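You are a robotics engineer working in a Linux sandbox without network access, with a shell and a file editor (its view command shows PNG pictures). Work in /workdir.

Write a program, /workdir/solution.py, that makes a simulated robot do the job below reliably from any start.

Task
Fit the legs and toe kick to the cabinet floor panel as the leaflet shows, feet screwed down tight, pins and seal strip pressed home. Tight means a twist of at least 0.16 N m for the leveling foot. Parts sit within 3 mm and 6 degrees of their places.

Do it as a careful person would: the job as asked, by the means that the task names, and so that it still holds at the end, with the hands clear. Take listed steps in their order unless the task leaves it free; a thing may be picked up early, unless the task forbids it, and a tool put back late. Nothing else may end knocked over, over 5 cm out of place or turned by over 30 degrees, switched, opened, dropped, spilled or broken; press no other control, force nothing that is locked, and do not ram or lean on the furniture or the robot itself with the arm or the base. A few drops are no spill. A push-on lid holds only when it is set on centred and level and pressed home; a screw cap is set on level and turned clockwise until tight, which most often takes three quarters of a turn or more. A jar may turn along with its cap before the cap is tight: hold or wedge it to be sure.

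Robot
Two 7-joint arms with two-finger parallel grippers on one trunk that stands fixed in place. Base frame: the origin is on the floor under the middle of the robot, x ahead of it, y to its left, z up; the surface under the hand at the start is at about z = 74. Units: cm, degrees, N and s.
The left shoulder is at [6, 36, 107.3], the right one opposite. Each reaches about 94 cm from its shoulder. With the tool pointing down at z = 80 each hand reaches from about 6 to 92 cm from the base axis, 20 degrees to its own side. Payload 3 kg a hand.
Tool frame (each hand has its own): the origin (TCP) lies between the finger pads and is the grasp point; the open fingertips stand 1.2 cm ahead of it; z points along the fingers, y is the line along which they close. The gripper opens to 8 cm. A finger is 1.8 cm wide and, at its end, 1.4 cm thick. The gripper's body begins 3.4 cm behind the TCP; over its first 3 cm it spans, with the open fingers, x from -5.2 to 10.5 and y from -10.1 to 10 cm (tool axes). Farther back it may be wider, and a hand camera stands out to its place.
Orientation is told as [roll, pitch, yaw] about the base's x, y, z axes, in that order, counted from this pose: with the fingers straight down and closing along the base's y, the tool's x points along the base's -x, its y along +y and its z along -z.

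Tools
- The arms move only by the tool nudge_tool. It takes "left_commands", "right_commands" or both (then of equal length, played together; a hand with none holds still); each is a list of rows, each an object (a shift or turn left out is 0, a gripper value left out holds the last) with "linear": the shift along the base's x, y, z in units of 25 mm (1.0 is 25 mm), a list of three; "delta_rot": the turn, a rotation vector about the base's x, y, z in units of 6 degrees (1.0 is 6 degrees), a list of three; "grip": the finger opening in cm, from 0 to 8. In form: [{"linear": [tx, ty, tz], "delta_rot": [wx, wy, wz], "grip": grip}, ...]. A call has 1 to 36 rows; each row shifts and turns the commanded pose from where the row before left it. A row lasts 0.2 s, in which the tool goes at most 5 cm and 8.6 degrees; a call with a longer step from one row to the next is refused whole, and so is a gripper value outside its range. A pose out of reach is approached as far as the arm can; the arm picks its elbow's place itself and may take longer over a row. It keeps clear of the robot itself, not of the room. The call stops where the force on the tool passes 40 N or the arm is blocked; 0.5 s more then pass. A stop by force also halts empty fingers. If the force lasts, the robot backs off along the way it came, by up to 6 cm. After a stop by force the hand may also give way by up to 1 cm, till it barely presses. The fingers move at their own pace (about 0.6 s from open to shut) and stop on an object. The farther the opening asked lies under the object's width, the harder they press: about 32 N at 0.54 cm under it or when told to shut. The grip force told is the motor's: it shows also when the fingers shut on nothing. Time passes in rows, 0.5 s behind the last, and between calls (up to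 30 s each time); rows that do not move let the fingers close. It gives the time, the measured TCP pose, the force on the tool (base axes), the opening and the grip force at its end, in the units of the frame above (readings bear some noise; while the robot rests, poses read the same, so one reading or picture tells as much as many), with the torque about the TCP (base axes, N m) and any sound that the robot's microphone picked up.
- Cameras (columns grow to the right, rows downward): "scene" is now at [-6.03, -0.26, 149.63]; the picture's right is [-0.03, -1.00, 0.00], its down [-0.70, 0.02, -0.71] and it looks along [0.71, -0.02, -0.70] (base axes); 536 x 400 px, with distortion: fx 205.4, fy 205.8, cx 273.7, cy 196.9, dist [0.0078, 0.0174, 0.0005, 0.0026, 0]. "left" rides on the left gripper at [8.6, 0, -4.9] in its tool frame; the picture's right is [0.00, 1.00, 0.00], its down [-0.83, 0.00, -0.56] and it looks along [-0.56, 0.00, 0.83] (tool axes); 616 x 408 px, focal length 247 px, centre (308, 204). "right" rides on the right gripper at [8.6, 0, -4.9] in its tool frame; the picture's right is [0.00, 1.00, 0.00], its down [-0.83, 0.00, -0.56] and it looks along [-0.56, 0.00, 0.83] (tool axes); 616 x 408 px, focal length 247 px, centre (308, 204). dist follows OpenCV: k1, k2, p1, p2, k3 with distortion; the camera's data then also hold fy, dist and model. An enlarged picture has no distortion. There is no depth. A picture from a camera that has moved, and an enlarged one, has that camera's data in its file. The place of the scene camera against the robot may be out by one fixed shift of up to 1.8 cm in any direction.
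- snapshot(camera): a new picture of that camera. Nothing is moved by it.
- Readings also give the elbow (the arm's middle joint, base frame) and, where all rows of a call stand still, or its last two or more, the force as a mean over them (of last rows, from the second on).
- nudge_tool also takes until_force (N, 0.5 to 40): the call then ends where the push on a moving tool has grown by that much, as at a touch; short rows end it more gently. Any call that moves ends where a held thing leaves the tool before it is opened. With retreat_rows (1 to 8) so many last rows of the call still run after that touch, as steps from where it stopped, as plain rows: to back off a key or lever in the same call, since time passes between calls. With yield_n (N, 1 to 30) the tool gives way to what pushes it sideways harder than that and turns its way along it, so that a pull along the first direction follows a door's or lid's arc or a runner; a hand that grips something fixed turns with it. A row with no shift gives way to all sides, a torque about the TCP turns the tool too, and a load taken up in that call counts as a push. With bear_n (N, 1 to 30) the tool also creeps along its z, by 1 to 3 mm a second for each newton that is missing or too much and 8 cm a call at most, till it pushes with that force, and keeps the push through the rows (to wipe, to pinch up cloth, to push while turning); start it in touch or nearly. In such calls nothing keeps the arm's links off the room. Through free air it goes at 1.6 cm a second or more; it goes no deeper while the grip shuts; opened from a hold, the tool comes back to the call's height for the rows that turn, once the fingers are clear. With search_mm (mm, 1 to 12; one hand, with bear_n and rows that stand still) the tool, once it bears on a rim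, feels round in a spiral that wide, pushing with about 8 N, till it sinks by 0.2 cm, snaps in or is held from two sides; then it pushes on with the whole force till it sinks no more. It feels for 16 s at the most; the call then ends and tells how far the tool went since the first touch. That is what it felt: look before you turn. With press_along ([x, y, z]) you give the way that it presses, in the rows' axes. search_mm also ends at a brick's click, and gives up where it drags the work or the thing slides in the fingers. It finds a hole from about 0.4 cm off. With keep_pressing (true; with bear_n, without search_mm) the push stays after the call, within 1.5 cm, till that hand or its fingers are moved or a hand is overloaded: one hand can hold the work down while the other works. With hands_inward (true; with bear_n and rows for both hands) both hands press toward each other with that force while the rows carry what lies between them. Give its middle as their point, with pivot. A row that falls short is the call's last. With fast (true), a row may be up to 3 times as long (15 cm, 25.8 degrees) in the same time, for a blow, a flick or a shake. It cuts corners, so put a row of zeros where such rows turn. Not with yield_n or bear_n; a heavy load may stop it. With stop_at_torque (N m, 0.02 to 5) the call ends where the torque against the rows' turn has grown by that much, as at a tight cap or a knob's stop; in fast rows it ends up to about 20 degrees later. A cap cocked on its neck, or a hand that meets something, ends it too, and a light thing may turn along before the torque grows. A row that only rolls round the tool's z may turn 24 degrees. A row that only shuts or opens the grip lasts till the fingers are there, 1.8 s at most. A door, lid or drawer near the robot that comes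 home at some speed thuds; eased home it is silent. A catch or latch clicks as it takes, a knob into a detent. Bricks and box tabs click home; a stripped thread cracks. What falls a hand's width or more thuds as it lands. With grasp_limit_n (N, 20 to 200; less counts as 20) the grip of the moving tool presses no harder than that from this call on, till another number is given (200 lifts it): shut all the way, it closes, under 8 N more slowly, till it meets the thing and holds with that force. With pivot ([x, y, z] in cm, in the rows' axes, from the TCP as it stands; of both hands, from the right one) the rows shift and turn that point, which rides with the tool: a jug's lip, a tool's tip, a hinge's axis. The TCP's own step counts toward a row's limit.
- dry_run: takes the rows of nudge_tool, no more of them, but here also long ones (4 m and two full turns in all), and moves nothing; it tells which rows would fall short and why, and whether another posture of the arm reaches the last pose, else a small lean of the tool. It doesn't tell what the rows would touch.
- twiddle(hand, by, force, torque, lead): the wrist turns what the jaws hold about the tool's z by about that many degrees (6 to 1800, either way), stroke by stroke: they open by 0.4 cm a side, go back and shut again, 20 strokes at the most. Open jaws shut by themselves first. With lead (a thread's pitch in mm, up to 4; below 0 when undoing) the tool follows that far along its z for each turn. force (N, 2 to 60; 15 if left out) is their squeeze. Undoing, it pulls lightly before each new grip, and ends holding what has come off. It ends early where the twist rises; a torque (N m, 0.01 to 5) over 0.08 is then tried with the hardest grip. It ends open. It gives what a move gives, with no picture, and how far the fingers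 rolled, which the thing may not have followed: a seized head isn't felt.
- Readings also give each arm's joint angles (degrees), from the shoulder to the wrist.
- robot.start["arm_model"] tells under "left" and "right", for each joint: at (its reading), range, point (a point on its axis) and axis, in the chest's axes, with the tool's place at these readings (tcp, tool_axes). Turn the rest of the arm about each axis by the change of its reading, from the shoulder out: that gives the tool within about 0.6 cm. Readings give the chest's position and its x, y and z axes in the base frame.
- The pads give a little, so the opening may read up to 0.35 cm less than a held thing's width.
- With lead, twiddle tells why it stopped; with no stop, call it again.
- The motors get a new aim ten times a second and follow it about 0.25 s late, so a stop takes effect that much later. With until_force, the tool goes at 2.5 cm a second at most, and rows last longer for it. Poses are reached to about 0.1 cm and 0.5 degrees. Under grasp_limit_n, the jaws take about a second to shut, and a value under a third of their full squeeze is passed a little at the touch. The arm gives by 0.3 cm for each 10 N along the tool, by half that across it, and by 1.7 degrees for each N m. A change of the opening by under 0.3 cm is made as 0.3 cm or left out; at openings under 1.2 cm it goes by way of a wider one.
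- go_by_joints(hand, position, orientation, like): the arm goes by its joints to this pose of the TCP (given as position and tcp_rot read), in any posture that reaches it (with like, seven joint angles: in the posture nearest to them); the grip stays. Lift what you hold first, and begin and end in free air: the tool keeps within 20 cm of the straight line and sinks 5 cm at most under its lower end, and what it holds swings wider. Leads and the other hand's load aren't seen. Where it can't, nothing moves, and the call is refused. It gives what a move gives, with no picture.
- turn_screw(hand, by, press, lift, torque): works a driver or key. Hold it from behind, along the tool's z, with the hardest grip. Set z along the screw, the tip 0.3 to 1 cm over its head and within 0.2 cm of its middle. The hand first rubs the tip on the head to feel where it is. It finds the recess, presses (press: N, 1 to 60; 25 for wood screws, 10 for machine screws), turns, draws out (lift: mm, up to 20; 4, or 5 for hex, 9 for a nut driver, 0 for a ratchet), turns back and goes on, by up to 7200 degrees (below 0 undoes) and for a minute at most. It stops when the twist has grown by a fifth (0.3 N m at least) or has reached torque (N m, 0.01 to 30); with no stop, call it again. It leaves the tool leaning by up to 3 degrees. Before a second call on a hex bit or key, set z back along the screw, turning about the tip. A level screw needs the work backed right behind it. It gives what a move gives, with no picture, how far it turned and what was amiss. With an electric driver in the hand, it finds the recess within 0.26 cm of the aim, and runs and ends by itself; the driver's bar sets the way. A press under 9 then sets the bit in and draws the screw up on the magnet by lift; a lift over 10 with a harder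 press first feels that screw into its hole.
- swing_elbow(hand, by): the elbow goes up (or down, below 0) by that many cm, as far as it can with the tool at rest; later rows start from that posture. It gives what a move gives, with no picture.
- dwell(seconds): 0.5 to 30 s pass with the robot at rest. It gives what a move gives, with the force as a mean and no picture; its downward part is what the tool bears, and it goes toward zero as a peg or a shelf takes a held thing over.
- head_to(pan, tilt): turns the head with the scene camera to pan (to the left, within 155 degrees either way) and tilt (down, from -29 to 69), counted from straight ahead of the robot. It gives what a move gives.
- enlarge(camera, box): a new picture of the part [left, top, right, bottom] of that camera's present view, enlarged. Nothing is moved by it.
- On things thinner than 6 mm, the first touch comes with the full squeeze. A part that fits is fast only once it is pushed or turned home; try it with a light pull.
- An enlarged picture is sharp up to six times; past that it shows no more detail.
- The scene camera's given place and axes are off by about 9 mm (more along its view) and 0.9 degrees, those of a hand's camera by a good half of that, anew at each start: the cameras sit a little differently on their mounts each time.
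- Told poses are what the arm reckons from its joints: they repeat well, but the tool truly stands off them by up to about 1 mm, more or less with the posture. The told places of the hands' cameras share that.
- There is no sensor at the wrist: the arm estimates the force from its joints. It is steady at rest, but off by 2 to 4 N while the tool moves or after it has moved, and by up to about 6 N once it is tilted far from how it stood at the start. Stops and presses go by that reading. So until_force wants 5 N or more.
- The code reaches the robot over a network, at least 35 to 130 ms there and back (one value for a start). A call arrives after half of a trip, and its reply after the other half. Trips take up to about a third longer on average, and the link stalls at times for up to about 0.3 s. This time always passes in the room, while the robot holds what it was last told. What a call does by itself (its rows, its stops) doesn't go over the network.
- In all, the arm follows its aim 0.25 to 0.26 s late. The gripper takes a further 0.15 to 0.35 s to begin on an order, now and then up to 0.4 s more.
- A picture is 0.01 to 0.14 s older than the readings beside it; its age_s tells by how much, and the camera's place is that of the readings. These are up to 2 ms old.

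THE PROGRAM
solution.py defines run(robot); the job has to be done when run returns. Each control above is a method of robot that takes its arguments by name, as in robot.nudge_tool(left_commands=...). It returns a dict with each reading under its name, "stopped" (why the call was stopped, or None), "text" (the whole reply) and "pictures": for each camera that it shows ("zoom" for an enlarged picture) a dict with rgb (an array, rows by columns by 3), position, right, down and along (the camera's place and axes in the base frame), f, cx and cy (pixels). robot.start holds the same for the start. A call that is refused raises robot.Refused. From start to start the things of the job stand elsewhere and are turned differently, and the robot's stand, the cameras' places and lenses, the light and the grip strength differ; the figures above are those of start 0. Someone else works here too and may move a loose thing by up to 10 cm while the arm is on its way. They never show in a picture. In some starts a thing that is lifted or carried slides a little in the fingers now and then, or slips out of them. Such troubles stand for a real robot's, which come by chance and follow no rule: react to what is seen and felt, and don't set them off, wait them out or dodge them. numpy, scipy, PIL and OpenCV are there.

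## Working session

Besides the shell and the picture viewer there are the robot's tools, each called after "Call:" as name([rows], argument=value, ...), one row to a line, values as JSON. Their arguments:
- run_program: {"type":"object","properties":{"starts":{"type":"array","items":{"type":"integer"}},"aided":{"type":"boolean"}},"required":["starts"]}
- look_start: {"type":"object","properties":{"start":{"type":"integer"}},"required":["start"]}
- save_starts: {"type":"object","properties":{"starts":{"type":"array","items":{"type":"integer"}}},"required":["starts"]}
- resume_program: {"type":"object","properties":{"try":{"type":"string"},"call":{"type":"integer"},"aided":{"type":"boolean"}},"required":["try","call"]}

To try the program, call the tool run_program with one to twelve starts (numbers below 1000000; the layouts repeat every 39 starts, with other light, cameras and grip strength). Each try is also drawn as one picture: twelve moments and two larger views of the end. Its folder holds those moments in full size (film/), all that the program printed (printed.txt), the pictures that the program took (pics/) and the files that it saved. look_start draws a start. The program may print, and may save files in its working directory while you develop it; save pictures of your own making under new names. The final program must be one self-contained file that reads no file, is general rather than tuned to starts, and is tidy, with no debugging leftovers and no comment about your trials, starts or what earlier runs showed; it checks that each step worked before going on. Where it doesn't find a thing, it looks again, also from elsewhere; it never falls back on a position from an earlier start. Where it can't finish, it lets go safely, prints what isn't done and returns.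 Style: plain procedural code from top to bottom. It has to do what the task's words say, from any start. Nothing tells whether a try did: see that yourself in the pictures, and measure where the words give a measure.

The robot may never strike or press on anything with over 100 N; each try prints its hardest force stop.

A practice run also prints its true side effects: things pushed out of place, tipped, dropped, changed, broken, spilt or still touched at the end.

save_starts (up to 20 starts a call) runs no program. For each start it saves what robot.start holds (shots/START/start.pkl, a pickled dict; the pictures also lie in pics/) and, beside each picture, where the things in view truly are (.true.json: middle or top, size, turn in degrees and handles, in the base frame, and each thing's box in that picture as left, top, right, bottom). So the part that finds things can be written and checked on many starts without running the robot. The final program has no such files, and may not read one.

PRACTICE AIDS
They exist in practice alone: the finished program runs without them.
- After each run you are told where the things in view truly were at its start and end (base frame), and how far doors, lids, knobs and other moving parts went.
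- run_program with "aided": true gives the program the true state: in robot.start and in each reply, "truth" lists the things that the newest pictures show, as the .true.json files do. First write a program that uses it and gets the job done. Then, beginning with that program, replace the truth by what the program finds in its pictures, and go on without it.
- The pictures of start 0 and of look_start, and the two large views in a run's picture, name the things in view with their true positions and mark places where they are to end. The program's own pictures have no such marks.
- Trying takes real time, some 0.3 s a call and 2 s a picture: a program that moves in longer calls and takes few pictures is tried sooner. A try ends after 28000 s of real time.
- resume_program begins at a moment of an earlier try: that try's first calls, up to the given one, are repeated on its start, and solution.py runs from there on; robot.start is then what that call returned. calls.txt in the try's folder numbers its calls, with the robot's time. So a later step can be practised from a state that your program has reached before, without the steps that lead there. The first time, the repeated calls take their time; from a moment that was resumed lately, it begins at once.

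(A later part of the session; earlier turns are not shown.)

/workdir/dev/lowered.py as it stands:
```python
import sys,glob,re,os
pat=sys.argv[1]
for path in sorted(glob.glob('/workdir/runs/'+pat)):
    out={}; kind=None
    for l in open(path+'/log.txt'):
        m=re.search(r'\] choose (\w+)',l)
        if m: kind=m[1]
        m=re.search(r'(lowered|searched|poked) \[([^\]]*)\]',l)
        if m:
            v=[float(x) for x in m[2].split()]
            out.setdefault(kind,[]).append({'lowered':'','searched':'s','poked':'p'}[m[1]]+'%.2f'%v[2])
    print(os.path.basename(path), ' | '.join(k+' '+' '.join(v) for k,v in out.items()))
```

Call:
run_program(starts=[3,7,8,9,12,13,15,19,39,40,45,50], aided=true)

```text
start 3: the program ran to its end; ended at 1373 s after 429 calls; force stops 0; side effects: none; picture: runs/019_start3/film.png
truly, at the start (base frame, cm): cabinet floor panel middle [71.2, -0.7, 74.9], turned -90.0 degrees; leg socket middle [57.9, 34.7, 77.1], turned -78.0 degrees; cabinet leg middle [89.1, 33.0, 77.6], turned -81.0 degrees; leg socket middle [60.4, 23.5, 77.1], turned -78.0 degrees; cabinet leg middle [82.5, 35.1, 77.6], turned -77.0 degrees; leg socket middle [65.7, 36.4, 77.1], turned -78.0 degrees; cabinet leg middle [82.4, 27.0, 77.6], turned -94.0 degrees; leg socket middle [68.2, 25.2, 77.1], turned -78.0 degrees; cabinet leg middle [83.9, 21.6, 77.6], turned -96.0 degrees; toe kick clip middle [86.8, -36.3, 75.7], turned -109.0 degrees; toe kick clip middle [78.7, -38.7, 75.7], turned -112.0 degrees; toe kick board middle [70.6, -22.7, 78.7], turned 1.0 degrees; locking pin middle [72.1, 40.0, 76.3], turned -78.0 degrees; leveling foot middle [59.3, -35.0, 76.3], turned -90.0 degrees; locking pin middle [73.3,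 34.7, 76.3], turned -78.0 degrees; leveling foot middle [59.3, -43.2, 76.3], turned -90.0 degrees
truly, at the end (base frame, cm): cabinet floor panel middle [61.8, -0.2, 74.9], turned -91.0 degrees; leg socket middle [52.0, -10.0, 76.3], turned 87.0 degrees; cabinet leg middle [52.6, 11.2, 79.9], turned -95.0 degrees; leg socket middle [52.5, 10.0, 76.3], turned -93.0 degrees; cabinet leg middle [52.0, -11.2, 79.9], turned -95.0 degrees; leg socket middle [69.0, -10.4, 76.3], turned 87.0 degrees; cabinet leg middle [69.5, 10.8, 79.9], turned -93.0 degrees; leg socket middle [69.5, 9.7, 76.3], turned -92.0 degrees; cabinet leg middle [69.0, -11.6, 79.9], turned -95.0 degrees; toe kick clip middle [69.7, -11.6, 79.7], turned -91.0 degrees; toe kick clip middle [70.1, 10.8, 79.7], turned -91.0 degrees; toe kick board middle [73.1, -0.4, 79.9], turned -91.0 degrees; locking pin middle [69.1, -8.0, 76.1], turned -109.0 degrees; leveling foot middle [69.5, 10.8, 83.2], turned -112.0 degrees; locking pin middle [69.4, 7.2, 76.0], turned -125.0 degrees; leveling foot middle [69.0, -11.6, 83.2], turned 115.0 degrees
the leg slipped out of the fingers
the clip is not where it was
Done.

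start 7: the program ran to its end; ended at 1289 s after 421 calls; force stops 0; side effects: none; picture: runs/019_start7/film.png
truly, at the start (base frame, cm): cabinet floor panel middle [72.7, -0.3, 74.9], turned -96.0 degrees; leg socket middle [58.0, 35.3, 77.1], turned -86.0 degrees; cabinet leg middle [82.0, 39.3, 77.6], turned -86.0 degrees; leg socket middle [58.8, 23.8, 77.1], turned -86.0 degrees; cabinet leg middle [91.8, 27.5, 77.6], turned -103.0 degrees; leg socket middle [66.0, 35.9, 77.1], turned -86.0 degrees; cabinet leg middle [84.1, 31.5, 77.6], turned -59.0 degrees; leg socket middle [66.8, 24.4, 77.1], turned -86.0 degrees; cabinet leg middle [86.5, 24.4, 77.6], turned -85.0 degrees; toe kick clip middle [79.4, -33.1, 75.7], turned -89.0 degrees; toe kick clip middle [90.7, -38.7, 75.7], turned -93.0 degrees; toe kick board middle [71.4, -21.8, 78.7], turned 3.0 degrees; locking pin middle [72.8, 38.5, 76.3], turned -86.0 degrees; leveling foot middle [62.4, -33.8, 76.3], turned -94.0 degrees; locking pin middle [73.2, 33.0, 76.3], turned -86.0 degrees; leveling foot middle [61.9, -42.0, 76.3], turned -94.0 degrees
truly, at the end (base frame, cm): cabinet floor panel middle [62.3, 0.1, 74.9], turned -90.0 degrees; leg socket middle [52.8, -10.0, 76.3], turned 89.0 degrees; cabinet leg middle [69.6, 11.4, 79.9], turned -90.0 degrees; leg socket middle [52.7, 10.1, 76.3], turned -91.0 degrees; cabinet leg middle [52.8, 11.3, 79.9], turned -93.0 degrees; leg socket middle [69.8, -9.9, 76.3], turned 89.0 degrees; cabinet leg middle [69.8, -11.1, 79.9], turned -93.0 degrees; leg socket middle [69.7, 10.2, 76.3], turned -90.0 degrees; cabinet leg middle [52.8, -11.1, 79.9], turned -93.0 degrees; toe kick clip middle [70.3, 11.4, 79.7],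 turned -90.0 degrees; toe kick clip middle [70.4, -11.0, 79.7], turned -90.0 degrees; toe kick board middle [73.6, 0.1, 79.9], turned -90.0 degrees; locking pin middle [69.8, -7.4, 76.0], turned -129.0 degrees; leveling foot middle [69.6, 11.4, 83.2], turned -110.0 degrees; locking pin middle [69.7, 7.8, 76.0], turned -149.0 degrees; leveling foot middle [69.8, -11.1, 83.2], turned 110.0 degrees
Done.

start 8: the program ran to its end; ended at 1225 s after 409 calls; force stops 0; side effects: none; picture: runs/019_start8/film.png
truly, at the start (base frame, cm): cabinet floor panel middle [69.6, 1.6, 74.9], turned -94.0 degrees; leg socket middle [57.8, 37.9, 77.1], turned -88.0 degrees; cabinet leg middle [91.0, 38.0, 77.6], turned -88.0 degrees; leg socket middle [58.3, 26.4, 77.1], turned -88.0 degrees; cabinet leg middle [79.8, 34.5, 77.6], turned -60.0 degrees; leg socket middle [65.8, 38.3, 77.1], turned -88.0 degrees; cabinet leg middle [80.2, 28.1, 77.6], turned -98.0 degrees; leg socket middle [66.2, 26.8, 77.1], turned -88.0 degrees; cabinet leg middle [80.4, 21.6, 77.6], turned -79.0 degrees; toe kick clip middle [87.7, -33.6, 75.7], turned -74.0 degrees; toe kick clip middle [75.2, -34.7, 75.7], turned -89.0 degrees; toe kick board middle [72.1, -20.9, 78.7], turned 3.0 degrees; locking pin middle [72.7, 40.7, 76.3], turned -88.0 degrees; leveling foot middle [57.0, -35.9, 76.3], turned -87.0 degrees; locking pin middle [72.9, 35.2, 76.3], turned -88.0 degrees; leveling foot middle [57.4, -44.1, 76.3], turned -87.0 degrees
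truly, at the end (base frame, cm): cabinet floor panel middle [62.8, -0.4, 74.9], turned -90.0 degrees; leg socket middle [53.3, -10.5, 76.3], turned 89.0 degrees; cabinet leg middle [53.2, 10.7, 79.9], turned -93.0 degrees; leg socket middle [53.2, 9.5, 76.3], turned -91.0 degrees; cabinet leg middle [53.3, -11.7, 79.9], turned -91.0 degrees; leg socket middle [70.4, -10.4, 76.3], turned 89.0 degrees; cabinet leg middle [70.3, 10.8, 79.9], turned -91.0 degrees; leg socket middle [70.2, 9.7, 76.3], turned -91.0 degrees; cabinet leg middle [70.3, -11.6, 79.9], turned -92.0 degrees; toe kick clip middle [71.1, -11.6, 79.7], turned -90.0 degrees; toe kick clip middle [71.0, 10.8, 79.7], turned -90.0 degrees; toe kick board middle [74.3, -0.3, 79.9], turned -90.0 degrees; locking pin middle [70.3, -8.0, 76.0], turned -132.0 degrees; leveling foot middle [70.3, 10.8, 83.2], turned -119.0 degrees; locking pin middle [70.2, 7.2, 76.0], turned -146.0 degrees; leveling foot middle [70.3, -11.6, 83.2], turned -119.0 degrees
Done.

start 9: the program ran to its end; ended at 1246 s after 409 calls; force stops 0; side effects: none; picture: runs/019_start9/film.png
truly, at the start (base frame, cm): cabinet floor panel middle [75.6, -0.9, 74.9], turned -87.0 degrees; leg socket middle [58.4, 36.5, 77.1], turned -94.0 degrees; cabinet leg middle [92.3, 36.5, 77.6], turned -124.0 degrees; leg socket middle [57.6, 25.1, 77.1], turned -94.0 degrees; cabinet leg middle [89.4, 30.5, 77.6], turned -112.0 degrees; leg socket middle [66.4, 36.0, 77.1], turned -94.0 degrees; cabinet leg middle [81.3, 30.6, 77.6], turned -103.0 degrees; leg socket middle [65.6, 24.5, 77.1], turned -94.0 degrees; cabinet leg middle [82.4, 23.2, 77.6], turned -86.0 degrees; toe kick clip middle [80.8, -35.6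, 75.7], turned -89.0 degrees; toe kick clip middle [84.4, -43.6, 75.7], turned -103.0 degrees; toe kick board middle [71.2, -22.0, 78.7], turned -2.0 degrees; locking pin middle [73.5, 37.7, 76.3], turned -94.0 degrees; leveling foot middle [60.0, -35.9, 76.3], turned -90.0 degrees; locking pin middle [73.2, 32.2, 76.3], turned -94.0 degrees; leveling foot middle [59.9, -44.1, 76.3], turned -90.0 degrees
truly, at the end (base frame, cm): cabinet floor panel middle [62.3, 0.2, 74.9], turned -89.0 degrees; leg socket middle [52.9, -10.0, 76.3], turned 89.0 degrees; cabinet leg middle [52.7, 11.3, 79.9], turned 177.0 degrees; leg socket middle [52.7, 10.2, 76.3], turned -91.0 degrees; cabinet leg middle [52.9, -11.1, 79.9], turned 177.0 degrees; leg socket middle [69.9, -9.8, 76.3], turned 89.0 degrees; cabinet leg middle [69.6, 11.5, 79.9], turned -92.0 degrees; leg socket middle [69.6, 10.3, 76.3], turned -90.0 degrees; cabinet leg middle [69.9, -10.9, 79.9], turned -93.0 degrees; toe kick clip middle [70.4, 11.5, 79.7], turned -89.0 degrees; toe kick clip middle [70.6, -11.0, 79.7], turned -90.0 degrees; toe kick board middle [73.7, 0.4, 79.9], turned -89.0 degrees; locking pin middle [69.9, -7.3, 76.0], turned -135.0 degrees; leveling foot middle [69.6, 11.5, 83.2], turned 87.0 degrees; locking pin middle [69.7, 7.9, 76.0], turned -139.0 degrees; leveling foot middle [69.9, -10.9, 83.2], turned 141.0 degrees
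Done.

start 12: the program ran to its end; ended at 1293 s after 430 calls; force stops 0; side effects: none; picture: runs/019_start12/film.png
truly, at the start (base frame, cm): cabinet floor panel middle [72.7, 1.3, 74.9], turned -93.0 degrees; leg socket middle [59.6, 38.3, 77.1], turned -97.0 degrees; cabinet leg middle [95.3, 36.9, 77.6], turned -53.0 degrees; leg socket middle [58.3, 26.9, 77.1], turned -97.0 degrees; cabinet leg middle [90.7, 26.3, 77.6], turned -81.0 degrees; leg socket middle [67.5, 37.4, 77.1], turned -97.0 degrees; cabinet leg middle [84.7, 27.6, 77.6], turned -108.0 degrees; leg socket middle [66.2, 25.9, 77.1], turned -97.0 degrees; cabinet leg middle [82.9, 21.4, 77.6], turned -102.0 degrees; toe kick clip middle [77.7, -32.7, 75.7], turned -86.0 degrees; toe kick clip middle [84.4, -43.9, 75.7], turned -86.0 degrees; toe kick board middle [70.2, -20.8, 78.7], turned 1.0 degrees; locking pin middle [74.7, 38.7, 76.3], turned -97.0 degrees; leveling foot middle [59.2, -35.9, 76.3], turned -84.0 degrees; locking pin middle [74.1, 33.2, 76.3], turned -97.0 degrees; leveling foot middle [60.1, -44.0, 76.3], turned -84.0 degrees
truly, at the end (base frame, cm): cabinet floor panel middle [62.7, 0.2, 74.9], turned -89.0 degrees; leg socket middle [53.3, -10.0, 76.3], turned 89.0 degrees; cabinet leg middle [53.1, 11.3, 79.9], turned -92.0 degrees; leg socket middle [53.1, 10.1, 76.3], turned -91.0 degrees; cabinet leg middle [53.2, -11.1, 79.9], turned -93.0 degrees; leg socket middle [70.3, -9.8, 76.3], turned 89.0 degrees; cabinet leg middle [70.0, 11.5, 79.9], turned -91.0 degrees; leg socket middle [70.0, 10.3, 76.3], turned -90.0 degrees; cabinet leg middle [70.2, -10.9, 79.9], turned -92.0 degrees; toe kick clip middle [70.7, 11.5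, 79.7], turned -89.0 degrees; toe kick clip middle [71.0, -10.9, 79.7], turned -89.0 degrees; toe kick board middle [74.0, 0.3, 79.9], turned -89.0 degrees; locking pin middle [70.2, -7.3, 76.0], turned -139.0 degrees; leveling foot middle [70.0, 11.5, 83.2], turned -166.0 degrees; locking pin middle [70.1, 7.9, 76.0], turned -123.0 degrees; leveling foot middle [70.2, -10.9, 83.2], turned -96.0 degrees
the leg slipped out of the fingers
Done.

start 13: the program ran to its end; ended at 1274 s after 408 calls; force stops 0; side effects: none; picture: runs/019_start13/film.png
truly, at the start (base frame, cm): cabinet floor panel middle [69.2, 0.6, 74.9], turned -91.0 degrees; leg socket middle [57.2, 37.2, 77.1], turned -86.0 degrees; cabinet leg middle [88.8, 41.7, 77.6], turned -62.0 degrees; leg socket middle [57.9, 25.7, 77.1], turned -86.0 degrees; cabinet leg middle [87.3, 34.5, 77.6], turned -97.0 degrees; leg socket middle [65.1, 37.7, 77.1], turned -86.0 degrees; cabinet leg middle [80.4, 30.2, 77.6], turned -70.0 degrees; leg socket middle [65.9, 26.2, 77.1], turned -86.0 degrees; cabinet leg middle [82.7, 21.5, 77.6], turned -97.0 degrees; toe kick clip middle [87.6, -34.1, 75.7], turned -92.0 degrees; toe kick clip middle [78.2, -39.6, 75.7], turned -93.0 degrees; toe kick board middle [70.1, -21.1, 78.7], turned 1.0 degrees; locking pin middle [72.0, 40.3, 76.3], turned -86.0 degrees; leveling foot middle [58.7, -33.7, 76.3], turned -93.0 degrees; locking pin middle [72.3, 34.8, 76.3], turned -86.0 degrees; leveling foot middle [58.3, -41.9, 76.3], turned -93.0 degrees
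truly, at the end (base frame, cm): cabinet floor panel middle [62.6, 0.1, 74.9], turned -90.0 degrees; leg socket middle [53.1, -10.0, 76.3], turned 89.0 degrees; cabinet leg middle [53.1, 11.3, 79.9], turned -92.0 degrees; leg socket middle [53.1, 10.1, 76.3], turned -91.0 degrees; cabinet leg middle [53.0, -11.1, 79.9], turned 178.0 degrees; leg socket middle [70.1, -10.0, 76.3], turned 89.0 degrees; cabinet leg middle [70.0, 11.3, 79.9], turned -92.0 degrees; leg socket middle [70.0, 10.1, 76.3], turned -90.0 degrees; cabinet leg middle [70.0, -11.1, 79.9], turned -91.0 degrees; toe kick clip middle [70.6, -11.1, 79.7], turned -90.0 degrees; toe kick clip middle [70.7, 11.3, 79.7], turned -90.0 degrees; toe kick board middle [73.9, 0.0, 79.9], turned -90.0 degrees; locking pin middle [70.1, -7.5, 76.0], turned -131.0 degrees; leveling foot middle [70.0, 11.3, 83.2], turned -113.0 degrees; locking pin middle [70.1, 7.7, 76.0], turned -117.0 degrees; leveling foot middle [70.0, -11.1, 83.2], turned 115.0 degrees
Done.

start 15: the program ran to its end; ended at 1256 s after 411 calls; force stops 0; side effects: none; picture: runs/019_start15/film.png
truly, at the start (base frame, cm): cabinet floor panel middle [76.5, 1.3, 74.9], turned -90.0 degrees; leg socket middle [61.0, 38.6, 77.1], turned -99.0 degrees; cabinet leg middle [89.6, 37.7, 77.6], turned -128.0 degrees; leg socket middle [59.1, 27.3, 77.1], turned -99.0 degrees; cabinet leg middle [91.3, 28.3, 77.6], turned -107.0 degrees; leg socket middle [68.9, 37.4, 77.1], turned -99.0 degrees; cabinet leg middle [84.0, 30.2, 77.6], turned -115.0 degrees; leg socket middle [67.0, 26.0, 77.1], turned -99.0 degrees; cabinet leg middle [84.3, 23.6, 77.6], turned -103.0 degrees; toe kick clip middle [89.1, -34.9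, 75.7], turned -90.0 degrees; toe kick clip middle [80.5, -42.5, 75.7], turned -76.0 degrees; toe kick board middle [73.6, -22.8, 78.7], turned 0.0 degrees; locking pin middle [76.2, 38.3, 76.3], turned -99.0 degrees; leveling foot middle [58.7, -35.9, 76.3], turned -85.0 degrees; locking pin middle [75.3, 32.9, 76.3], turned -99.0 degrees; leveling foot middle [59.4, -44.1, 76.3], turned -85.0 degrees
truly, at the end (base frame, cm): cabinet floor panel middle [62.6, 0.1, 74.9], turned -90.0 degrees; leg socket middle [53.2, -10.0, 76.3], turned 89.0 degrees; cabinet leg middle [53.0, 11.2, 79.9], turned 177.0 degrees; leg socket middle [53.0, 10.1, 76.3], turned -91.0 degrees; cabinet leg middle [53.1, -11.2, 79.9], turned 177.0 degrees; leg socket middle [70.2, -9.9, 76.3], turned 89.0 degrees; cabinet leg middle [69.9, 11.4, 79.9], turned -91.0 degrees; leg socket middle [70.0, 10.2, 76.3], turned -90.0 degrees; cabinet leg middle [70.1, -11.0, 79.9], turned -91.0 degrees; toe kick clip middle [70.7, -11.0, 79.7], turned -90.0 degrees; toe kick clip middle [70.6, 11.4, 79.7], turned -90.0 degrees; toe kick board middle [73.9, 0.3, 79.9], turned -90.0 degrees; locking pin middle [70.1, -7.4, 76.0], turned -138.0 degrees; leveling foot middle [69.9, 11.4, 83.2], turned -94.0 degrees; locking pin middle [70.0, 7.8, 76.0], turned -129.0 degrees; leveling foot middle [70.1, -11.0, 83.2], turned 121.0 degrees
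Done.

start 19: the program ran to its end; ended at 1268 s after 409 calls; force stops 0; side effects: none; picture: runs/019_start19/film.png
truly, at the start (base frame, cm): cabinet floor panel middle [75.1, -0.9, 74.9], turned -96.0 degrees; leg socket middle [61.4, 41.0, 77.1], turned -91.0 degrees; cabinet leg middle [95.9, 35.3, 77.6], turned -69.0 degrees; leg socket middle [61.1, 29.5, 77.1], turned -91.0 degrees; cabinet leg middle [91.4, 25.8, 77.6], turned -81.0 degrees; leg socket middle [69.4, 40.8, 77.1], turned -91.0 degrees; cabinet leg middle [76.3, 20.3, 77.6], turned -90.0 degrees; leg socket middle [69.1, 29.3, 77.1], turned -91.0 degrees; cabinet leg middle [84.9, 22.8, 77.6], turned -117.0 degrees; toe kick clip middle [86.7, -35.0, 75.7], turned -74.0 degrees; toe kick clip middle [79.7, -43.4, 75.7], turned -76.0 degrees; toe kick board middle [73.3, -22.2, 78.7], turned -1.0 degrees; locking pin middle [76.4, 42.7, 76.3], turned -91.0 degrees; leveling foot middle [62.0, -34.0, 76.3], turned -87.0 degrees; locking pin middle [76.3, 37.2, 76.3], turned -91.0 degrees; leveling foot middle [62.5, -42.2, 76.3], turned -87.0 degrees
truly, at the end (base frame, cm): cabinet floor panel middle [62.4, 0.3, 74.9], turned -88.0 degrees; leg socket middle [53.1, -10.1, 76.3], turned 90.0 degrees; cabinet leg middle [52.6, 11.2, 79.9], turned -91.0 degrees; leg socket middle [52.6, 10.0, 76.3], turned -90.0 degrees; cabinet leg middle [53.2, -11.2, 79.9], turned -92.0 degrees; leg socket middle [70.1, -9.6, 76.3], turned 90.0 degrees; cabinet leg middle [70.1, -10.7, 79.9], turned -90.0 degrees; leg socket middle [69.6, 10.5, 76.3], turned -90.0 degrees; cabinet leg middle [69.6, 11.6, 79.9], turned -90.0 degrees; toe kick clip middle [70.9, -10.7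, 79.7], turned -89.0 degrees; toe kick clip middle [70.3, 11.6, 79.7], turned -89.0 degrees; toe kick board middle [73.8, 0.6, 79.9], turned -89.0 degrees; locking pin middle [70.1, -7.1, 76.0], turned -136.0 degrees; leveling foot middle [69.6, 11.6, 83.2], turned 165.0 degrees; locking pin middle [69.6, 8.1, 76.0], turned -122.0 degrees; leveling foot middle [70.1, -10.7, 83.2], turned 130.0 degrees
Done.

start 39: the program ran to its end; ended at 1351 s after 432 calls; force stops 0; side effects: none; picture: runs/019_start39/film.png
truly, at the start (base frame, cm): cabinet floor panel middle [69.0, -1.9, 74.9], turned -91.0 degrees; leg socket middle [57.3, 36.9, 77.1], turned -89.0 degrees; cabinet leg middle [86.1, 39.8, 77.6], turned -75.0 degrees; leg socket middle [57.5, 25.4, 77.1], turned -89.0 degrees; cabinet leg middle [80.3, 35.9, 77.6], turned -95.0 degrees; leg socket middle [65.3, 37.0, 77.1], turned -89.0 degrees; cabinet leg middle [84.1, 29.0, 77.6], turned -58.0 degrees; leg socket middle [65.5, 25.5, 77.1], turned -89.0 degrees; cabinet leg middle [81.8, 18.0, 77.6], turned -57.0 degrees; toe kick clip middle [76.3, -32.8, 75.7], turned -88.0 degrees; toe kick clip middle [86.3, -40.1, 75.7], turned -77.0 degrees; toe kick board middle [72.7, -22.1, 78.7], turned 0.0 degrees; locking pin middle [72.3, 39.2, 76.3], turned -89.0 degrees; leveling foot middle [59.0, -36.2, 76.3], turned -90.0 degrees; locking pin middle [72.4, 33.7, 76.3], turned -89.0 degrees; leveling foot middle [58.9, -44.4, 76.3], turned -90.0 degrees
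truly, at the end (base frame, cm): cabinet floor panel middle [62.5, -0.1, 74.9], turned -90.0 degrees; leg socket middle [53.0, -10.2, 76.3], turned 89.0 degrees; cabinet leg middle [53.1, 11.1, 79.9], turned -92.0 degrees; leg socket middle [53.0, 9.9, 76.3], turned -91.0 degrees; cabinet leg middle [70.1, 11.1, 79.9], turned -93.0 degrees; leg socket middle [70.0, -10.2, 76.3], turned 89.0 degrees; cabinet leg middle [53.0, -11.3, 79.9], turned -92.0 degrees; leg socket middle [70.0, 9.9, 76.3], turned -91.0 degrees; cabinet leg middle [70.0, -11.4, 79.9], turned -93.0 degrees; toe kick clip middle [70.7, 11.1, 79.7], turned -90.0 degrees; toe kick clip middle [70.7, -11.4, 79.7], turned -90.0 degrees; toe kick board middle [73.9, -0.1, 79.9], turned -90.0 degrees; locking pin middle [70.0, -7.7, 76.0], turned -134.0 degrees; leveling foot middle [70.1, 11.1, 83.2], turned -123.0 degrees; locking pin middle [70.0, 7.5, 76.0], turned -165.0 degrees; leveling foot middle [70.0, -11.4, 83.2], turned -149.0 degrees
the leg slipped out of the fingers
8.06 is not a number from 0 to 8
Done.

start 40: the program ran to its end; ended at 1392 s after 449 calls; force stops 0; side effects: none; picture: runs/019_start40/film.png
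truly, at the start (base frame, cm): cabinet floor panel middle [76.4, 0.3, 74.9], turned -90.0 degrees; leg socket middle [59.5, 34.4, 77.1], turned -90.0 degrees; cabinet leg middle [92.2, 40.6, 77.6], turned -110.0 degrees; leg socket middle [59.4, 22.9, 77.1], turned -90.0 degrees; cabinet leg middle [81.8, 35.8, 77.6], turned -69.0 degrees; leg socket middle [67.5, 34.4, 77.1], turned -90.0 degrees; cabinet leg middle [89.9, 29.9, 77.6], turned -77.0 degrees; leg socket middle [67.4, 22.9, 77.1], turned -90.0 degrees; cabinet leg middle [82.1, 21.4, 77.6], turned -53.0 degrees; toe kick clip middle [87.6, -34.8, 75.7], turned -71.0 degrees; toe kick clip middle [84.9, -43.9, 75.7], turned -83.0 degrees; toe kick board middle [70.3, -22.3, 78.7], turned 3.0 degrees; locking pin middle [74.5, 36.5, 76.3], turned -90.0 degrees; leveling foot middle [58.0, -35.3, 76.3], turned -86.0 degrees; locking pin middle [74.4, 31.0, 76.3], turned -90.0 degrees; leveling foot middle [58.5, -43.5, 76.3], turned -86.0 degrees
truly, at the end (base frame, cm): cabinet floor panel middle [62.5, -0.1, 74.9], turned -90.0 degrees; leg socket middle [53.0, -10.1, 76.3], turned 89.0 degrees; cabinet leg middle [53.0, 11.1, 79.9], turned 177.0 degrees; leg socket middle [53.0, 9.9, 76.3], turned -91.0 degrees; cabinet leg middle [70.0, 11.2, 79.9], turned -92.0 degrees; leg socket middle [70.0, -10.1, 76.3], turned 89.0 degrees; cabinet leg middle [53.0, -11.3, 79.9], turned -92.0 degrees; leg socket middle [70.0, 10.0, 76.3], turned -91.0 degrees; cabinet leg middle [70.0, -11.2, 79.9], turned -92.0 degrees; toe kick clip middle [70.6, -11.2, 79.7], turned -90.0 degrees; toe kick clip middle [70.7, 11.2, 79.7], turned -90.0 degrees; toe kick board middle [73.9, -0.1, 79.9], turned -90.0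 degrees; locking pin middle [70.0, -7.6, 76.0], turned -134.0 degrees; leveling foot middle [70.0, 11.2, 83.2], turned -108.0 degrees; locking pin middle [70.0, 7.6, 76.1], turned -167.0 degrees; leveling foot middle [70.0, -11.2, 83.2], turned 124.0 degrees
the leg slipped out of the fingers
the clip is not where it was
Done.

start 45: the program ran to its end; ended at 1374 s after 433 calls; force stops 0; side effects: none; picture: runs/019_start45/film.png
truly, at the start (base frame, cm): cabinet floor panel middle [72.7, 1.3, 74.9], turned -86.0 degrees; leg socket middle [61.1, 36.3, 77.1], turned -85.0 degrees; cabinet leg middle [93.1, 32.9, 77.6], turned -60.0 degrees; leg socket middle [62.1, 24.8, 77.1], turned -85.0 degrees; cabinet leg middle [91.8, 25.6, 77.6], turned -110.0 degrees; leg socket middle [69.1, 36.9, 77.1], turned -85.0 degrees; cabinet leg middle [83.3, 31.7, 77.6], turned -92.0 degrees; leg socket middle [70.1, 25.5, 77.1], turned -85.0 degrees; cabinet leg middle [84.1, 22.2, 77.6], turned -77.0 degrees; toe kick clip middle [90.0, -34.6, 75.7], turned -84.0 degrees; toe kick clip middle [77.2, -41.3, 75.7], turned -81.0 degrees; toe kick board middle [74.4, -22.1, 78.7], turned -3.0 degrees; locking pin middle [75.9, 39.7, 76.3], turned -85.0 degrees; leveling foot middle [58.0, -35.1, 76.3], turned -96.0 degrees; locking pin middle [76.4, 34.2, 76.3], turned -85.0 degrees; leveling foot middle [57.1, -43.3, 76.3], turned -96.0 degrees
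truly, at the end (base frame, cm): cabinet floor panel middle [62.5, -0.3, 74.9], turned -90.0 degrees; leg socket middle [53.1, -10.4, 76.3], turned 89.0 degrees; cabinet leg middle [53.0, 10.8, 79.9], turned -92.0 degrees; leg socket middle [52.9, 9.7, 76.3], turned -91.0 degrees; cabinet leg middle [53.0, -11.6, 79.9], turned 178.0 degrees; leg socket middle [70.1, -10.3, 76.3], turned 89.0 degrees; cabinet leg middle [69.9, 10.9, 79.9], turned -92.0 degrees; leg socket middle [69.9, 9.8, 76.3], turned -90.0 degrees; cabinet leg middle [70.1, -11.5, 79.9], turned -91.0 degrees; toe kick clip middle [70.8, -11.5, 79.7], turned -89.0 degrees; toe kick clip middle [70.6, 11.0, 79.7], turned -89.0 degrees; toe kick board middle [73.9, -0.3, 79.9], turned -89.0 degrees; locking pin middle [70.1, -7.9, 76.0], turned -130.0 degrees; leveling foot middle [69.9, 10.9, 83.2], turned -176.0 degrees; locking pin middle [69.9, 7.3, 76.0], turned -130.0 degrees; leveling foot middle [70.1, -11.5, 83.2], turned 110.0 degrees
the clip is not where it was
Done.

start 50: the program ran to its end; ended at 1222 s after 406 calls; force stops 0; side effects: none; picture: runs/019_start50/film.png
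truly, at the start (base frame, cm): cabinet floor panel middle [71.0, 0.5, 74.9], turned -91.0 degrees; leg socket middle [59.1, 37.0, 77.1], turned -91.0 degrees; cabinet leg middle [85.2, 42.2, 77.6], turned -120.0 degrees; leg socket middle [58.9, 25.5, 77.1], turned -91.0 degrees; cabinet leg middle [83.0, 33.1, 77.6], turned -86.0 degrees; leg socket middle [67.1, 36.9, 77.1], turned -91.0 degrees; cabinet leg middle [89.5, 21.1, 77.6], turned -72.0 degrees; leg socket middle [66.9, 25.4, 77.1], turned -91.0 degrees; cabinet leg middle [80.2, 24.6, 77.6], turned -91.0 degrees; toe kick clip middle [84.0, -34.5, 75.7], turned -107.0 degrees; toe kick clip middle [84.6, -41.8, 75.7], turned -89.0 degrees; toe kick board middle [73.2, -22.0, 78.7], turned -5.0 degrees; locking pin middle [74.1, 38.9, 76.3], turned -91.0 degrees; leveling foot middle [58.3, -34.2, 76.3], turned -96.0 degrees; locking pin middle [74.1, 33.4, 76.3], turned -91.0 degrees; leveling foot middle [57.4, -42.4, 76.3], turned -96.0 degrees
truly, at the end (base frame, cm): cabinet floor panel middle [62.4, 0.0, 74.9], turned -90.0 degrees; leg socket middle [53.0, -10.2, 76.3], turned 89.0 degrees; cabinet leg middle [52.9, 11.1, 79.9], turned 177.0 degrees; leg socket middle [52.9, 9.9, 76.3], turned -91.0 degrees; cabinet leg middle [69.8, 11.3, 79.9], turned -89.0 degrees; leg socket middle [70.0, -10.1, 76.3], turned 90.0 degrees; cabinet leg middle [53.0, -11.3, 79.9], turned -93.0 degrees; leg socket middle [69.8, 10.1, 76.3], turned -89.0 degrees; cabinet leg middle [70.0, -11.2, 79.9], turned -91.0 degrees; toe kick clip middle [70.4, 11.3, 79.7], turned -89.0 degrees; toe kick clip middle [70.7, -11.2, 79.7], turned -89.0 degrees; toe kick board middle [73.8, 0.1, 79.9], turned -89.0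 degrees; locking pin middle [70.0, -7.6, 76.0], turned -151.0 degrees; leveling foot middle [69.8, 11.3, 83.2], turned -126.0 degrees; locking pin middle [69.9, 7.6, 76.0], turned -122.0 degrees; leveling foot middle [70.0, -11.2, 83.2], turned -152.0 degrees
Done.
```

```bash
cd /workdir && python3 dev/lowered.py '019_start*'; grep -E "TROUBLE|found again|shove|in place seal" runs/019_start*/log.txt | sed 's/runs.019_//; s/.log.txt//' | cut -c1-170; ls runs/019_start3 | grep -v '^v[0-9]\|^cp_'
```

```text
019_start12 socket 1.16 s0.04 1.15 s0.07 0.03 0.02 | pin 1.24 p0.62 0.59 1.18 p0.60 1.16 p0.56 | leg -0.07 0.02 0.03 0.72 p0.10 | clip 0.63 0.62 | foot 1.42 1.32 1.39 1.40
019_start13 socket 0.05 1.16 s0.01 1.07 s0.08 -0.01 | pin 1.20 p0.59 1.23 p0.60 0.58 0.57 | leg 0.01 0.05 0.02 -0.01 | clip 0.54 1.15 | foot 1.42 1.43 1.44 1.40
019_start15 socket 1.18 s0.06 1.37 s0.24 -0.01 -0.07 | pin 1.32 p1.31 p0.64 1.21 p0.57 0.60 0.53 | leg -0.06 -0.03 0.14 0.19 | clip 0.54 1.01 | foot 1.37 1.36 1.40 1.40
019_start19 socket -0.02 -0.02 0.08 -0.02 | pin 0.55 1.24 p0.60 0.81 1.21 p0.73 | leg -0.03 -0.03 -0.10 0.11 | clip 0.70 1.17 | foot 1.37 1.39 1.39 1.41
019_start3 socket 1.23 s0.09 0.05 0.08 -0.02 | pin 0.53 1.31 p0.59 0.60 0.57 | leg 1.46 s0.03 -0.01 -0.02 -0.03 | clip 0.71 1.24 | foot 1.38 1.51 1.39 1.46
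019_start39 socket 0.02 0.07 0.03 -0.00 | pin 0.53 0.71 0.53 0.53 | leg -0.06 -0.03 0.02 -0.03 | clip 0.65 1.15 | foot 1.37 1.43 1.39 1.43
019_start40 socket 1.19 s0.12 1.18 s0.06 0.07 -0.01 | pin 0.62 0.61 1.16 p0.53 0.59 | leg 1.39 s-0.04 -0.01 -0.03 -0.07 | clip 0.74 1.25 | foot 1.37 1.38 1.32 1.43
019_start45 socket 0.13 1.09 s-0.02 0.05 -0.03 | pin 0.54 1.18 p0.56 0.67 1.18 p0.72 | leg -0.05 1.57 s0.09 -0.01 -0.06 | clip 0.61 1.06 | foot 1.27 1.35 1.46 1.40
019_start50 socket 0.06 0.03 0.03 -0.03 | pin 0.65 0.57 1.19 p0.52 1.19 p0.70 | leg -0.02 -0.04 0.06 -0.02 | clip 0.54 0.60 | foot 1.34 1.43 1.41 1.37
019_start7 socket 0.12 1.18 s0.06 1.05 s0.09 0.04 | pin 1.20 p0.57 1.20 p0.57 1.23 p1.01 p0.93 p0.87 p0.64 0.58 | leg -0.10 0.10 -0.04 -0.18 | clip 0.69 1.07 | foot 1.33 1.34 1.40 1.36
019_start8 socket 0.90 s-0.11 0.11 1.14 s0.11 0.07 | pin 1.12 p0.89 p0.66 1.03 p0.47 0.63 0.57 | leg -0.05 0.07 -0.12 -0.08 | clip 0.68 1.18 | foot 1.41 1.39 1.41 1.27
019_start9 socket 0.01 -0.02 0.04 0.01 | pin 0.58 0.56 0.58 1.18 p0.86 p0.93 p0.51 | leg -0.06 0.05 -0.02 -0.04 | clip 0.59 0.68 | foot 1.41 1.36 1.38 1.40
start12:[234 464] TROUBLE the leg slipped out of the fingers
start12:[242 482] found again leg [62.89 -1.64 75.77] yaw 7.9 lean 0.2 0.715 ('cabinet leg', [63.0, -1.6, 79.4], -81.0, 0, [75.8, 83.0])
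start12:[429 1280] in place seal None [0.02 0.   0.02] yaw -179.9 lean 0.4 score 0.755 ('toe kick board', [74.0, 0.3, 79.9], -89.0, 0, [75.8, 84.1])
start13:[407 1261] in place seal None [ 0.09 -0.01 -0.11] yaw -179.7 lean 0.2 score 0.679 ('toe kick board', [73.9, 0.0, 79.9], -90.0, 0, [75.8, 84.1])
start15:[410 1243] in place seal None [-0.    0.04  0.02] yaw -180.0 lean 0.2 score 0.784 ('toe kick board', [73.9, 0.3, 79.9], -90.0, 0, [75.8, 84.1])
start19:[408 1255] in place seal None [-0.02  0.02  0.11] yaw -179.9 lean 0.2 score 0.792 ('toe kick board', [73.8, 0.6, 79.9], -89.0, 0, [75.8, 84.1])
start3:[229 485] TROUBLE the leg slipped out of the fingers
start3:[236 496] found again leg [61.17  2.77 75.79] yaw -4.5 lean 0.3 0.739 ('cabinet leg', [61.2, 2.8, 79.4], -94.0, 0, [75.8, 83.0])
start3:[268 575] TROUBLE the clip is not where it was
start3:[275 588] found again clip [ 82.56 -44.09  74.04] yaw -24.6 lean 0.5 0.726 ('toe kick clip', [83.1, -44.4, 75.7], -115.0, 0, [74.0, 77.4])
start3:[428 1361] in place seal None [0.  0.  0.1] yaw -179.9 lean 0.5 score 0.767 ('toe kick board', [73.1, -0.4, 79.9], -91.0, 0, [75.8, 84.1])
start39:[197 412] TROUBLE the leg slipped out of the fingers
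start39:[204 425] found again leg [81.72 15.21 75.56] yaw -13.7 lean 89.9 0.577 ('cabinet leg', [80.8, 11.6, 75.5], -14.0, 90, [73.6, 77.5])
start39:[212 467] TROUBLE 8.06 is not a number from 0 to 8
start39:[219 480] found again leg [63.47  3.66 77.31] yaw -17.7 lean 88.8 0.795 ('cabinet leg', [62.6, 0.1, 77.3], -13.0, 90, [75.4, 79.3])
start39:[430 1338] in place seal None [0.02 0.   0.06] yaw -179.9 lean 0.3 score 0.687 ('toe kick board', [73.9, -0.1, 79.9], -90.0, 0, [75.8, 84.1])
start40:[231 463] TROUBLE the leg slipped out of the fingers
start40:[238 474] found again leg [81.68 17.67 75.62] yaw 89.1 lean 90.0 0.622 ('cabinet leg', [85.4, 17.5, 75.5], -91.0, 90, [73.6, 77.5])
start40:[255 532] found again leg [62.49  3.7  77.34] yaw 13.6 lean 89.7 0.739 ('cabinet leg', [63.4, 0.1, 77.3], -165.0, 90, [75.4, 79.3])
start40:[288 615] TROUBLE the clip is not where it was
start40:[295 626] found again clip [ 80.58 -40.27  74.09] yaw 14.9 lean 1.1 0.728 ('toe kick clip', [81.2, -40.2, 75.7], -75.0, 0, [74.0, 77.4])
start40:[448 1378] in place seal None [ 0.09 -0.   -0.09] yaw -179.7 lean 0.6 score 0.748 ('toe kick board', [73.9, -0.1, 79.9], -90.0, 0, [75.8, 84.1])
start45:[257 528] TROUBLE the clip is not where it was
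start45:[264 539] found again clip [ 84.28 -41.5   74.06] yaw 5.2 lean 0.2 0.719 ('toe kick clip', [84.9, -41.6, 75.7], -85.0, 0, [74.0, 77.4])
start45:[432 1360] in place seal None [ 0.07 -0.03 -0.01] yaw -179.7 lean 0.4 score 0.785 ('toe kick board', [73.9, -0.3, 79.9], -89.0, 0, [75.8, 84.1])
start50:[405 1208] in place seal None [-0.05  0.01  0.13] yaw -179.9 lean 0.4 score 0.724 ('toe kick board', [73.8, 0.1, 79.9], -89.0, 0, [75.8, 84.1])
start7:[420 1276] in place seal None [-0.01  0.03 -0.07] yaw 179.9 lean 0.5 score 0.716 ('toe kick board', [73.6, 0.1, 79.9], -90.0, 0, [75.8, 84.1])
start8:[408 1212] in place seal None [ 0.   -0.01  0.01] yaw 179.9 lean 1.0 score 0.817 ('toe kick board', [74.3, -0.3, 79.9], -90.0, 0, [75.8, 84.1])
start9:[408 1234] in place seal None [0.02 0.01 0.02] yaw -179.9 lean 0.4 score 0.818 ('toe kick board', [73.7, 0.4, 79.9], -89.0, 0, [75.8, 84.1])
calls.txt
film
film.png
log.txt
pics
printed.txt
solution.py
```

View /workdir/runs/019_start39/film.png

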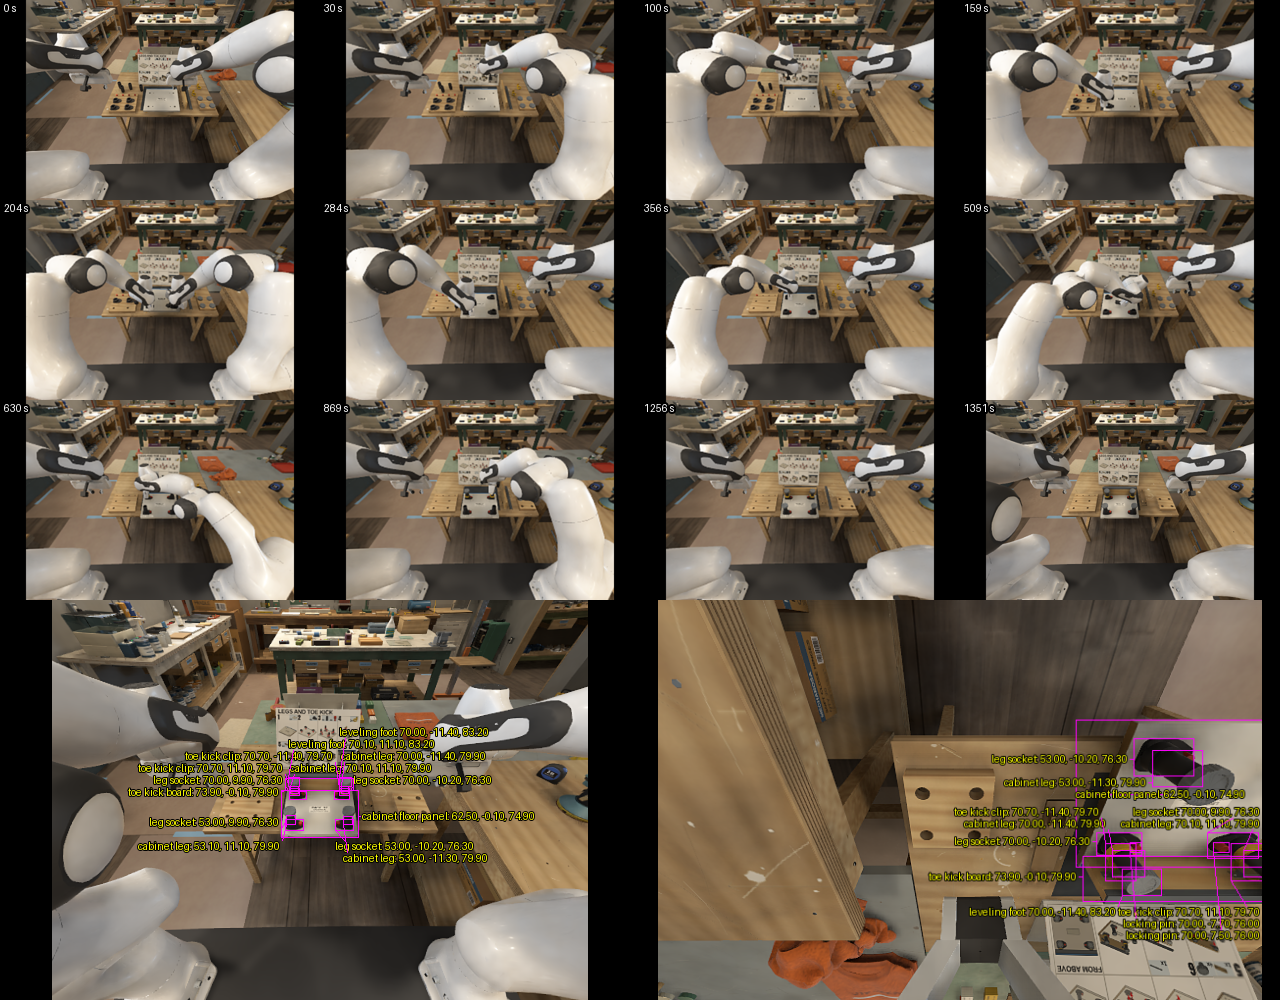

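```bash
cd /workdir && for r in runs/019_start*; do echo $r snaps $(grep -c "'heard': .*snap" $r/log.txt) heard $(grep -o "'heard': [^}]*" $r/log.txt | sort | uniq -c | tr '\n' ' ' | cut -c1-150) press $(grep "pressed" $r/log.txt | awk '{printf "%s:%s ", $4,$5}'); done; grep -h "'by': 1800" runs/019_start3/log.txt runs/019_start9/log.txt | cut -c1-420 | head -8; grep -h "'by': 1800" runs/019_start*/log.txt | grep -o "'stopped': [^,}]*" | sort | uniq -c
```

```text
runs/019_start12 snaps 5 heard 5 'heard': 'snap' press 24:0.109 24:0.099 24:0.098 24:0.022 24:0.126 24:0.096 24:0.118
runs/019_start13 snaps 5 heard 5 'heard': 'snap' press 24:0.032 24:0.097 24:0.053 24:0.063 24:0.045 24:0.055 24:-0.022
runs/019_start15 snaps 5 heard 5 'heard': 'snap' press 24:0.123 24:0.067 24:0.048 24:-0.078 24:0.135 24:0.125 24:0.076
runs/019_start19 snaps 5 heard 5 'heard': 'snap' press 24:0.009 24:0.034 24:0.09 24:0.107 24:0.137 24:0.147 24:0.153
runs/019_start3 snaps 5 heard 5 'heard': 'snap' press 24:0.115 24:0.199 24:0.129 24:0.158 24:0.289 24:0.259 24:0.296
runs/019_start39 snaps 5 heard 5 'heard': 'snap' 1 'heard': 'thud' press 24:0.043 24:0.07 24:0.074 24:0.101 24:0.213 24:0.223 24:0.187
runs/019_start40 snaps 5 heard 5 'heard': 'snap' 1 'heard': 'thud' press 24:0.142 24:0.137 24:0.07 24:0.054 24:0.178 24:0.098 24:-0.083
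runs/019_start45 snaps 5 heard 5 'heard': 'snap' press 24:0.116 24:0.17 24:0.211 24:0.176 24:0.251 24:0.171 24:0.211 38:0.171 38:0.151 38:0.211
runs/019_start50 snaps 5 heard 5 'heard': 'snap' press 24:0.189 24:0.138 24:0.088 24:0.099 24:0.255 24:0.255 24:0.302
runs/019_start7 snaps 5 heard 5 'heard': 'snap' press 24:0.018 24:0.097 24:0.548 38:0.088 24:0.022 24:0.024 24:0.024 24:-0.017
runs/019_start8 snaps 5 heard 5 'heard': 'snap' press 24:0.085 24:0.047 24:0.131 24:0.19 24:0.193 24:0.153 24:0.156
runs/019_start9 snaps 5 heard 5 'heard': 'snap' press 24:0.144 24:0.132 24:0.064 24:0.176 24:0.137 24:0.167 24:0.172
[315 758]     . r 0 {'hand': 'right', 'by': 1800, 'force': 20, 'torque': 0.3, 'lead': 4} [69.63 10.86 85.46] [  0.4   0.1 -65.6] F [-1.   1.3 -0.7] g 7.1 0.0 {'fingers rolled': '950.0', 'strokes': '6'}
[316 795]     . r 0 {'hand': 'right', 'by': 1800, 'force': 20, 'torque': 0.3, 'lead': 4} [69.67 10.73 85.41] [-1.2 -0.1 91.2] F [-0.4  0.6 -0.4] g 7.1 0.0 {'stopped': 'the twist at the wrist rose to the torque asked for', 'fingers rolled': '191.0', 'strokes': '4'}
[330 883]     . r 0 {'hand': 'right', 'by': 1800, 'force': 20, 'torque': 0.3, 'lead': 4} [ 69.01 -11.54  86.27] [  -0.3    0.  -104.8] F [-1.4  0.3 -2. ] g 7.07 0.0 {'fingers rolled': '900.0', 'strokes': '6'}
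[331 932]     . r 0 {'hand': 'right', 'by': 1800, 'force': 20, 'torque': 0.3, 'lead': 4} [ 69.06 -11.6   86.  ] [ 0.7 -0.5 51.3] F [-1.4  0.  -0.6] g 7.03 0.1 {'stopped': 'the twist at the wrist rose to the torque asked for', 'fingers rolled': '365.0', 'strokes': '5'}
[345 1022]     . r 0 {'hand': 'right', 'by': 1800, 'force': 20, 'torque': 0.3, 'lead': 4} [52.65 11.19 85.57] [ -0.2   0.5 -84.6] F [-0.9  2.  -0.4] g 7.1 0.1 {'fingers rolled': '1070.0', 'strokes': '7'}
[346 1060]     . r 0 {'hand': 'right', 'by': 1800, 'force': 20, 'torque': 0.3, 'lead': 4} [52.69 11.14 85.45] [ 0.8 -0.8 75.1] F [-0.6  0.8  1.1] g 7.07 0.2 {'stopped': 'the twist at the wrist rose to the torque asked for', 'fingers rolled': '191.0', 'strokes': '4'}
[360 1151]     . r 0 {'hand': 'right', 'by': 1800, 'force': 20, 'torque': 0.3, 'lead': 4} [ 52.14 -11.26  85.62] [  0.    0.  -75.3] F [1.  0.7 0.8] g 7.07 0.0 {'fingers rolled': '1020.0', 'strokes': '7'}
[361 1189]     . r 0 {'hand': 'right', 'by': 1800, 'force': 20, 'torque': 0.3, 'lead': 4} [ 52.11 -11.19  85.65] [ 0.1 -0.1 80. ] F [-1.5  0.9 -0.3] g 7.03 0.1 {'stopped': 'the twist at the wrist rose to the torque asked for', 'fingers rolled': '190.0', 'strokes': '4'}
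     48 'stopped': 'the twist at the wrist rose to the torque asked for'
```

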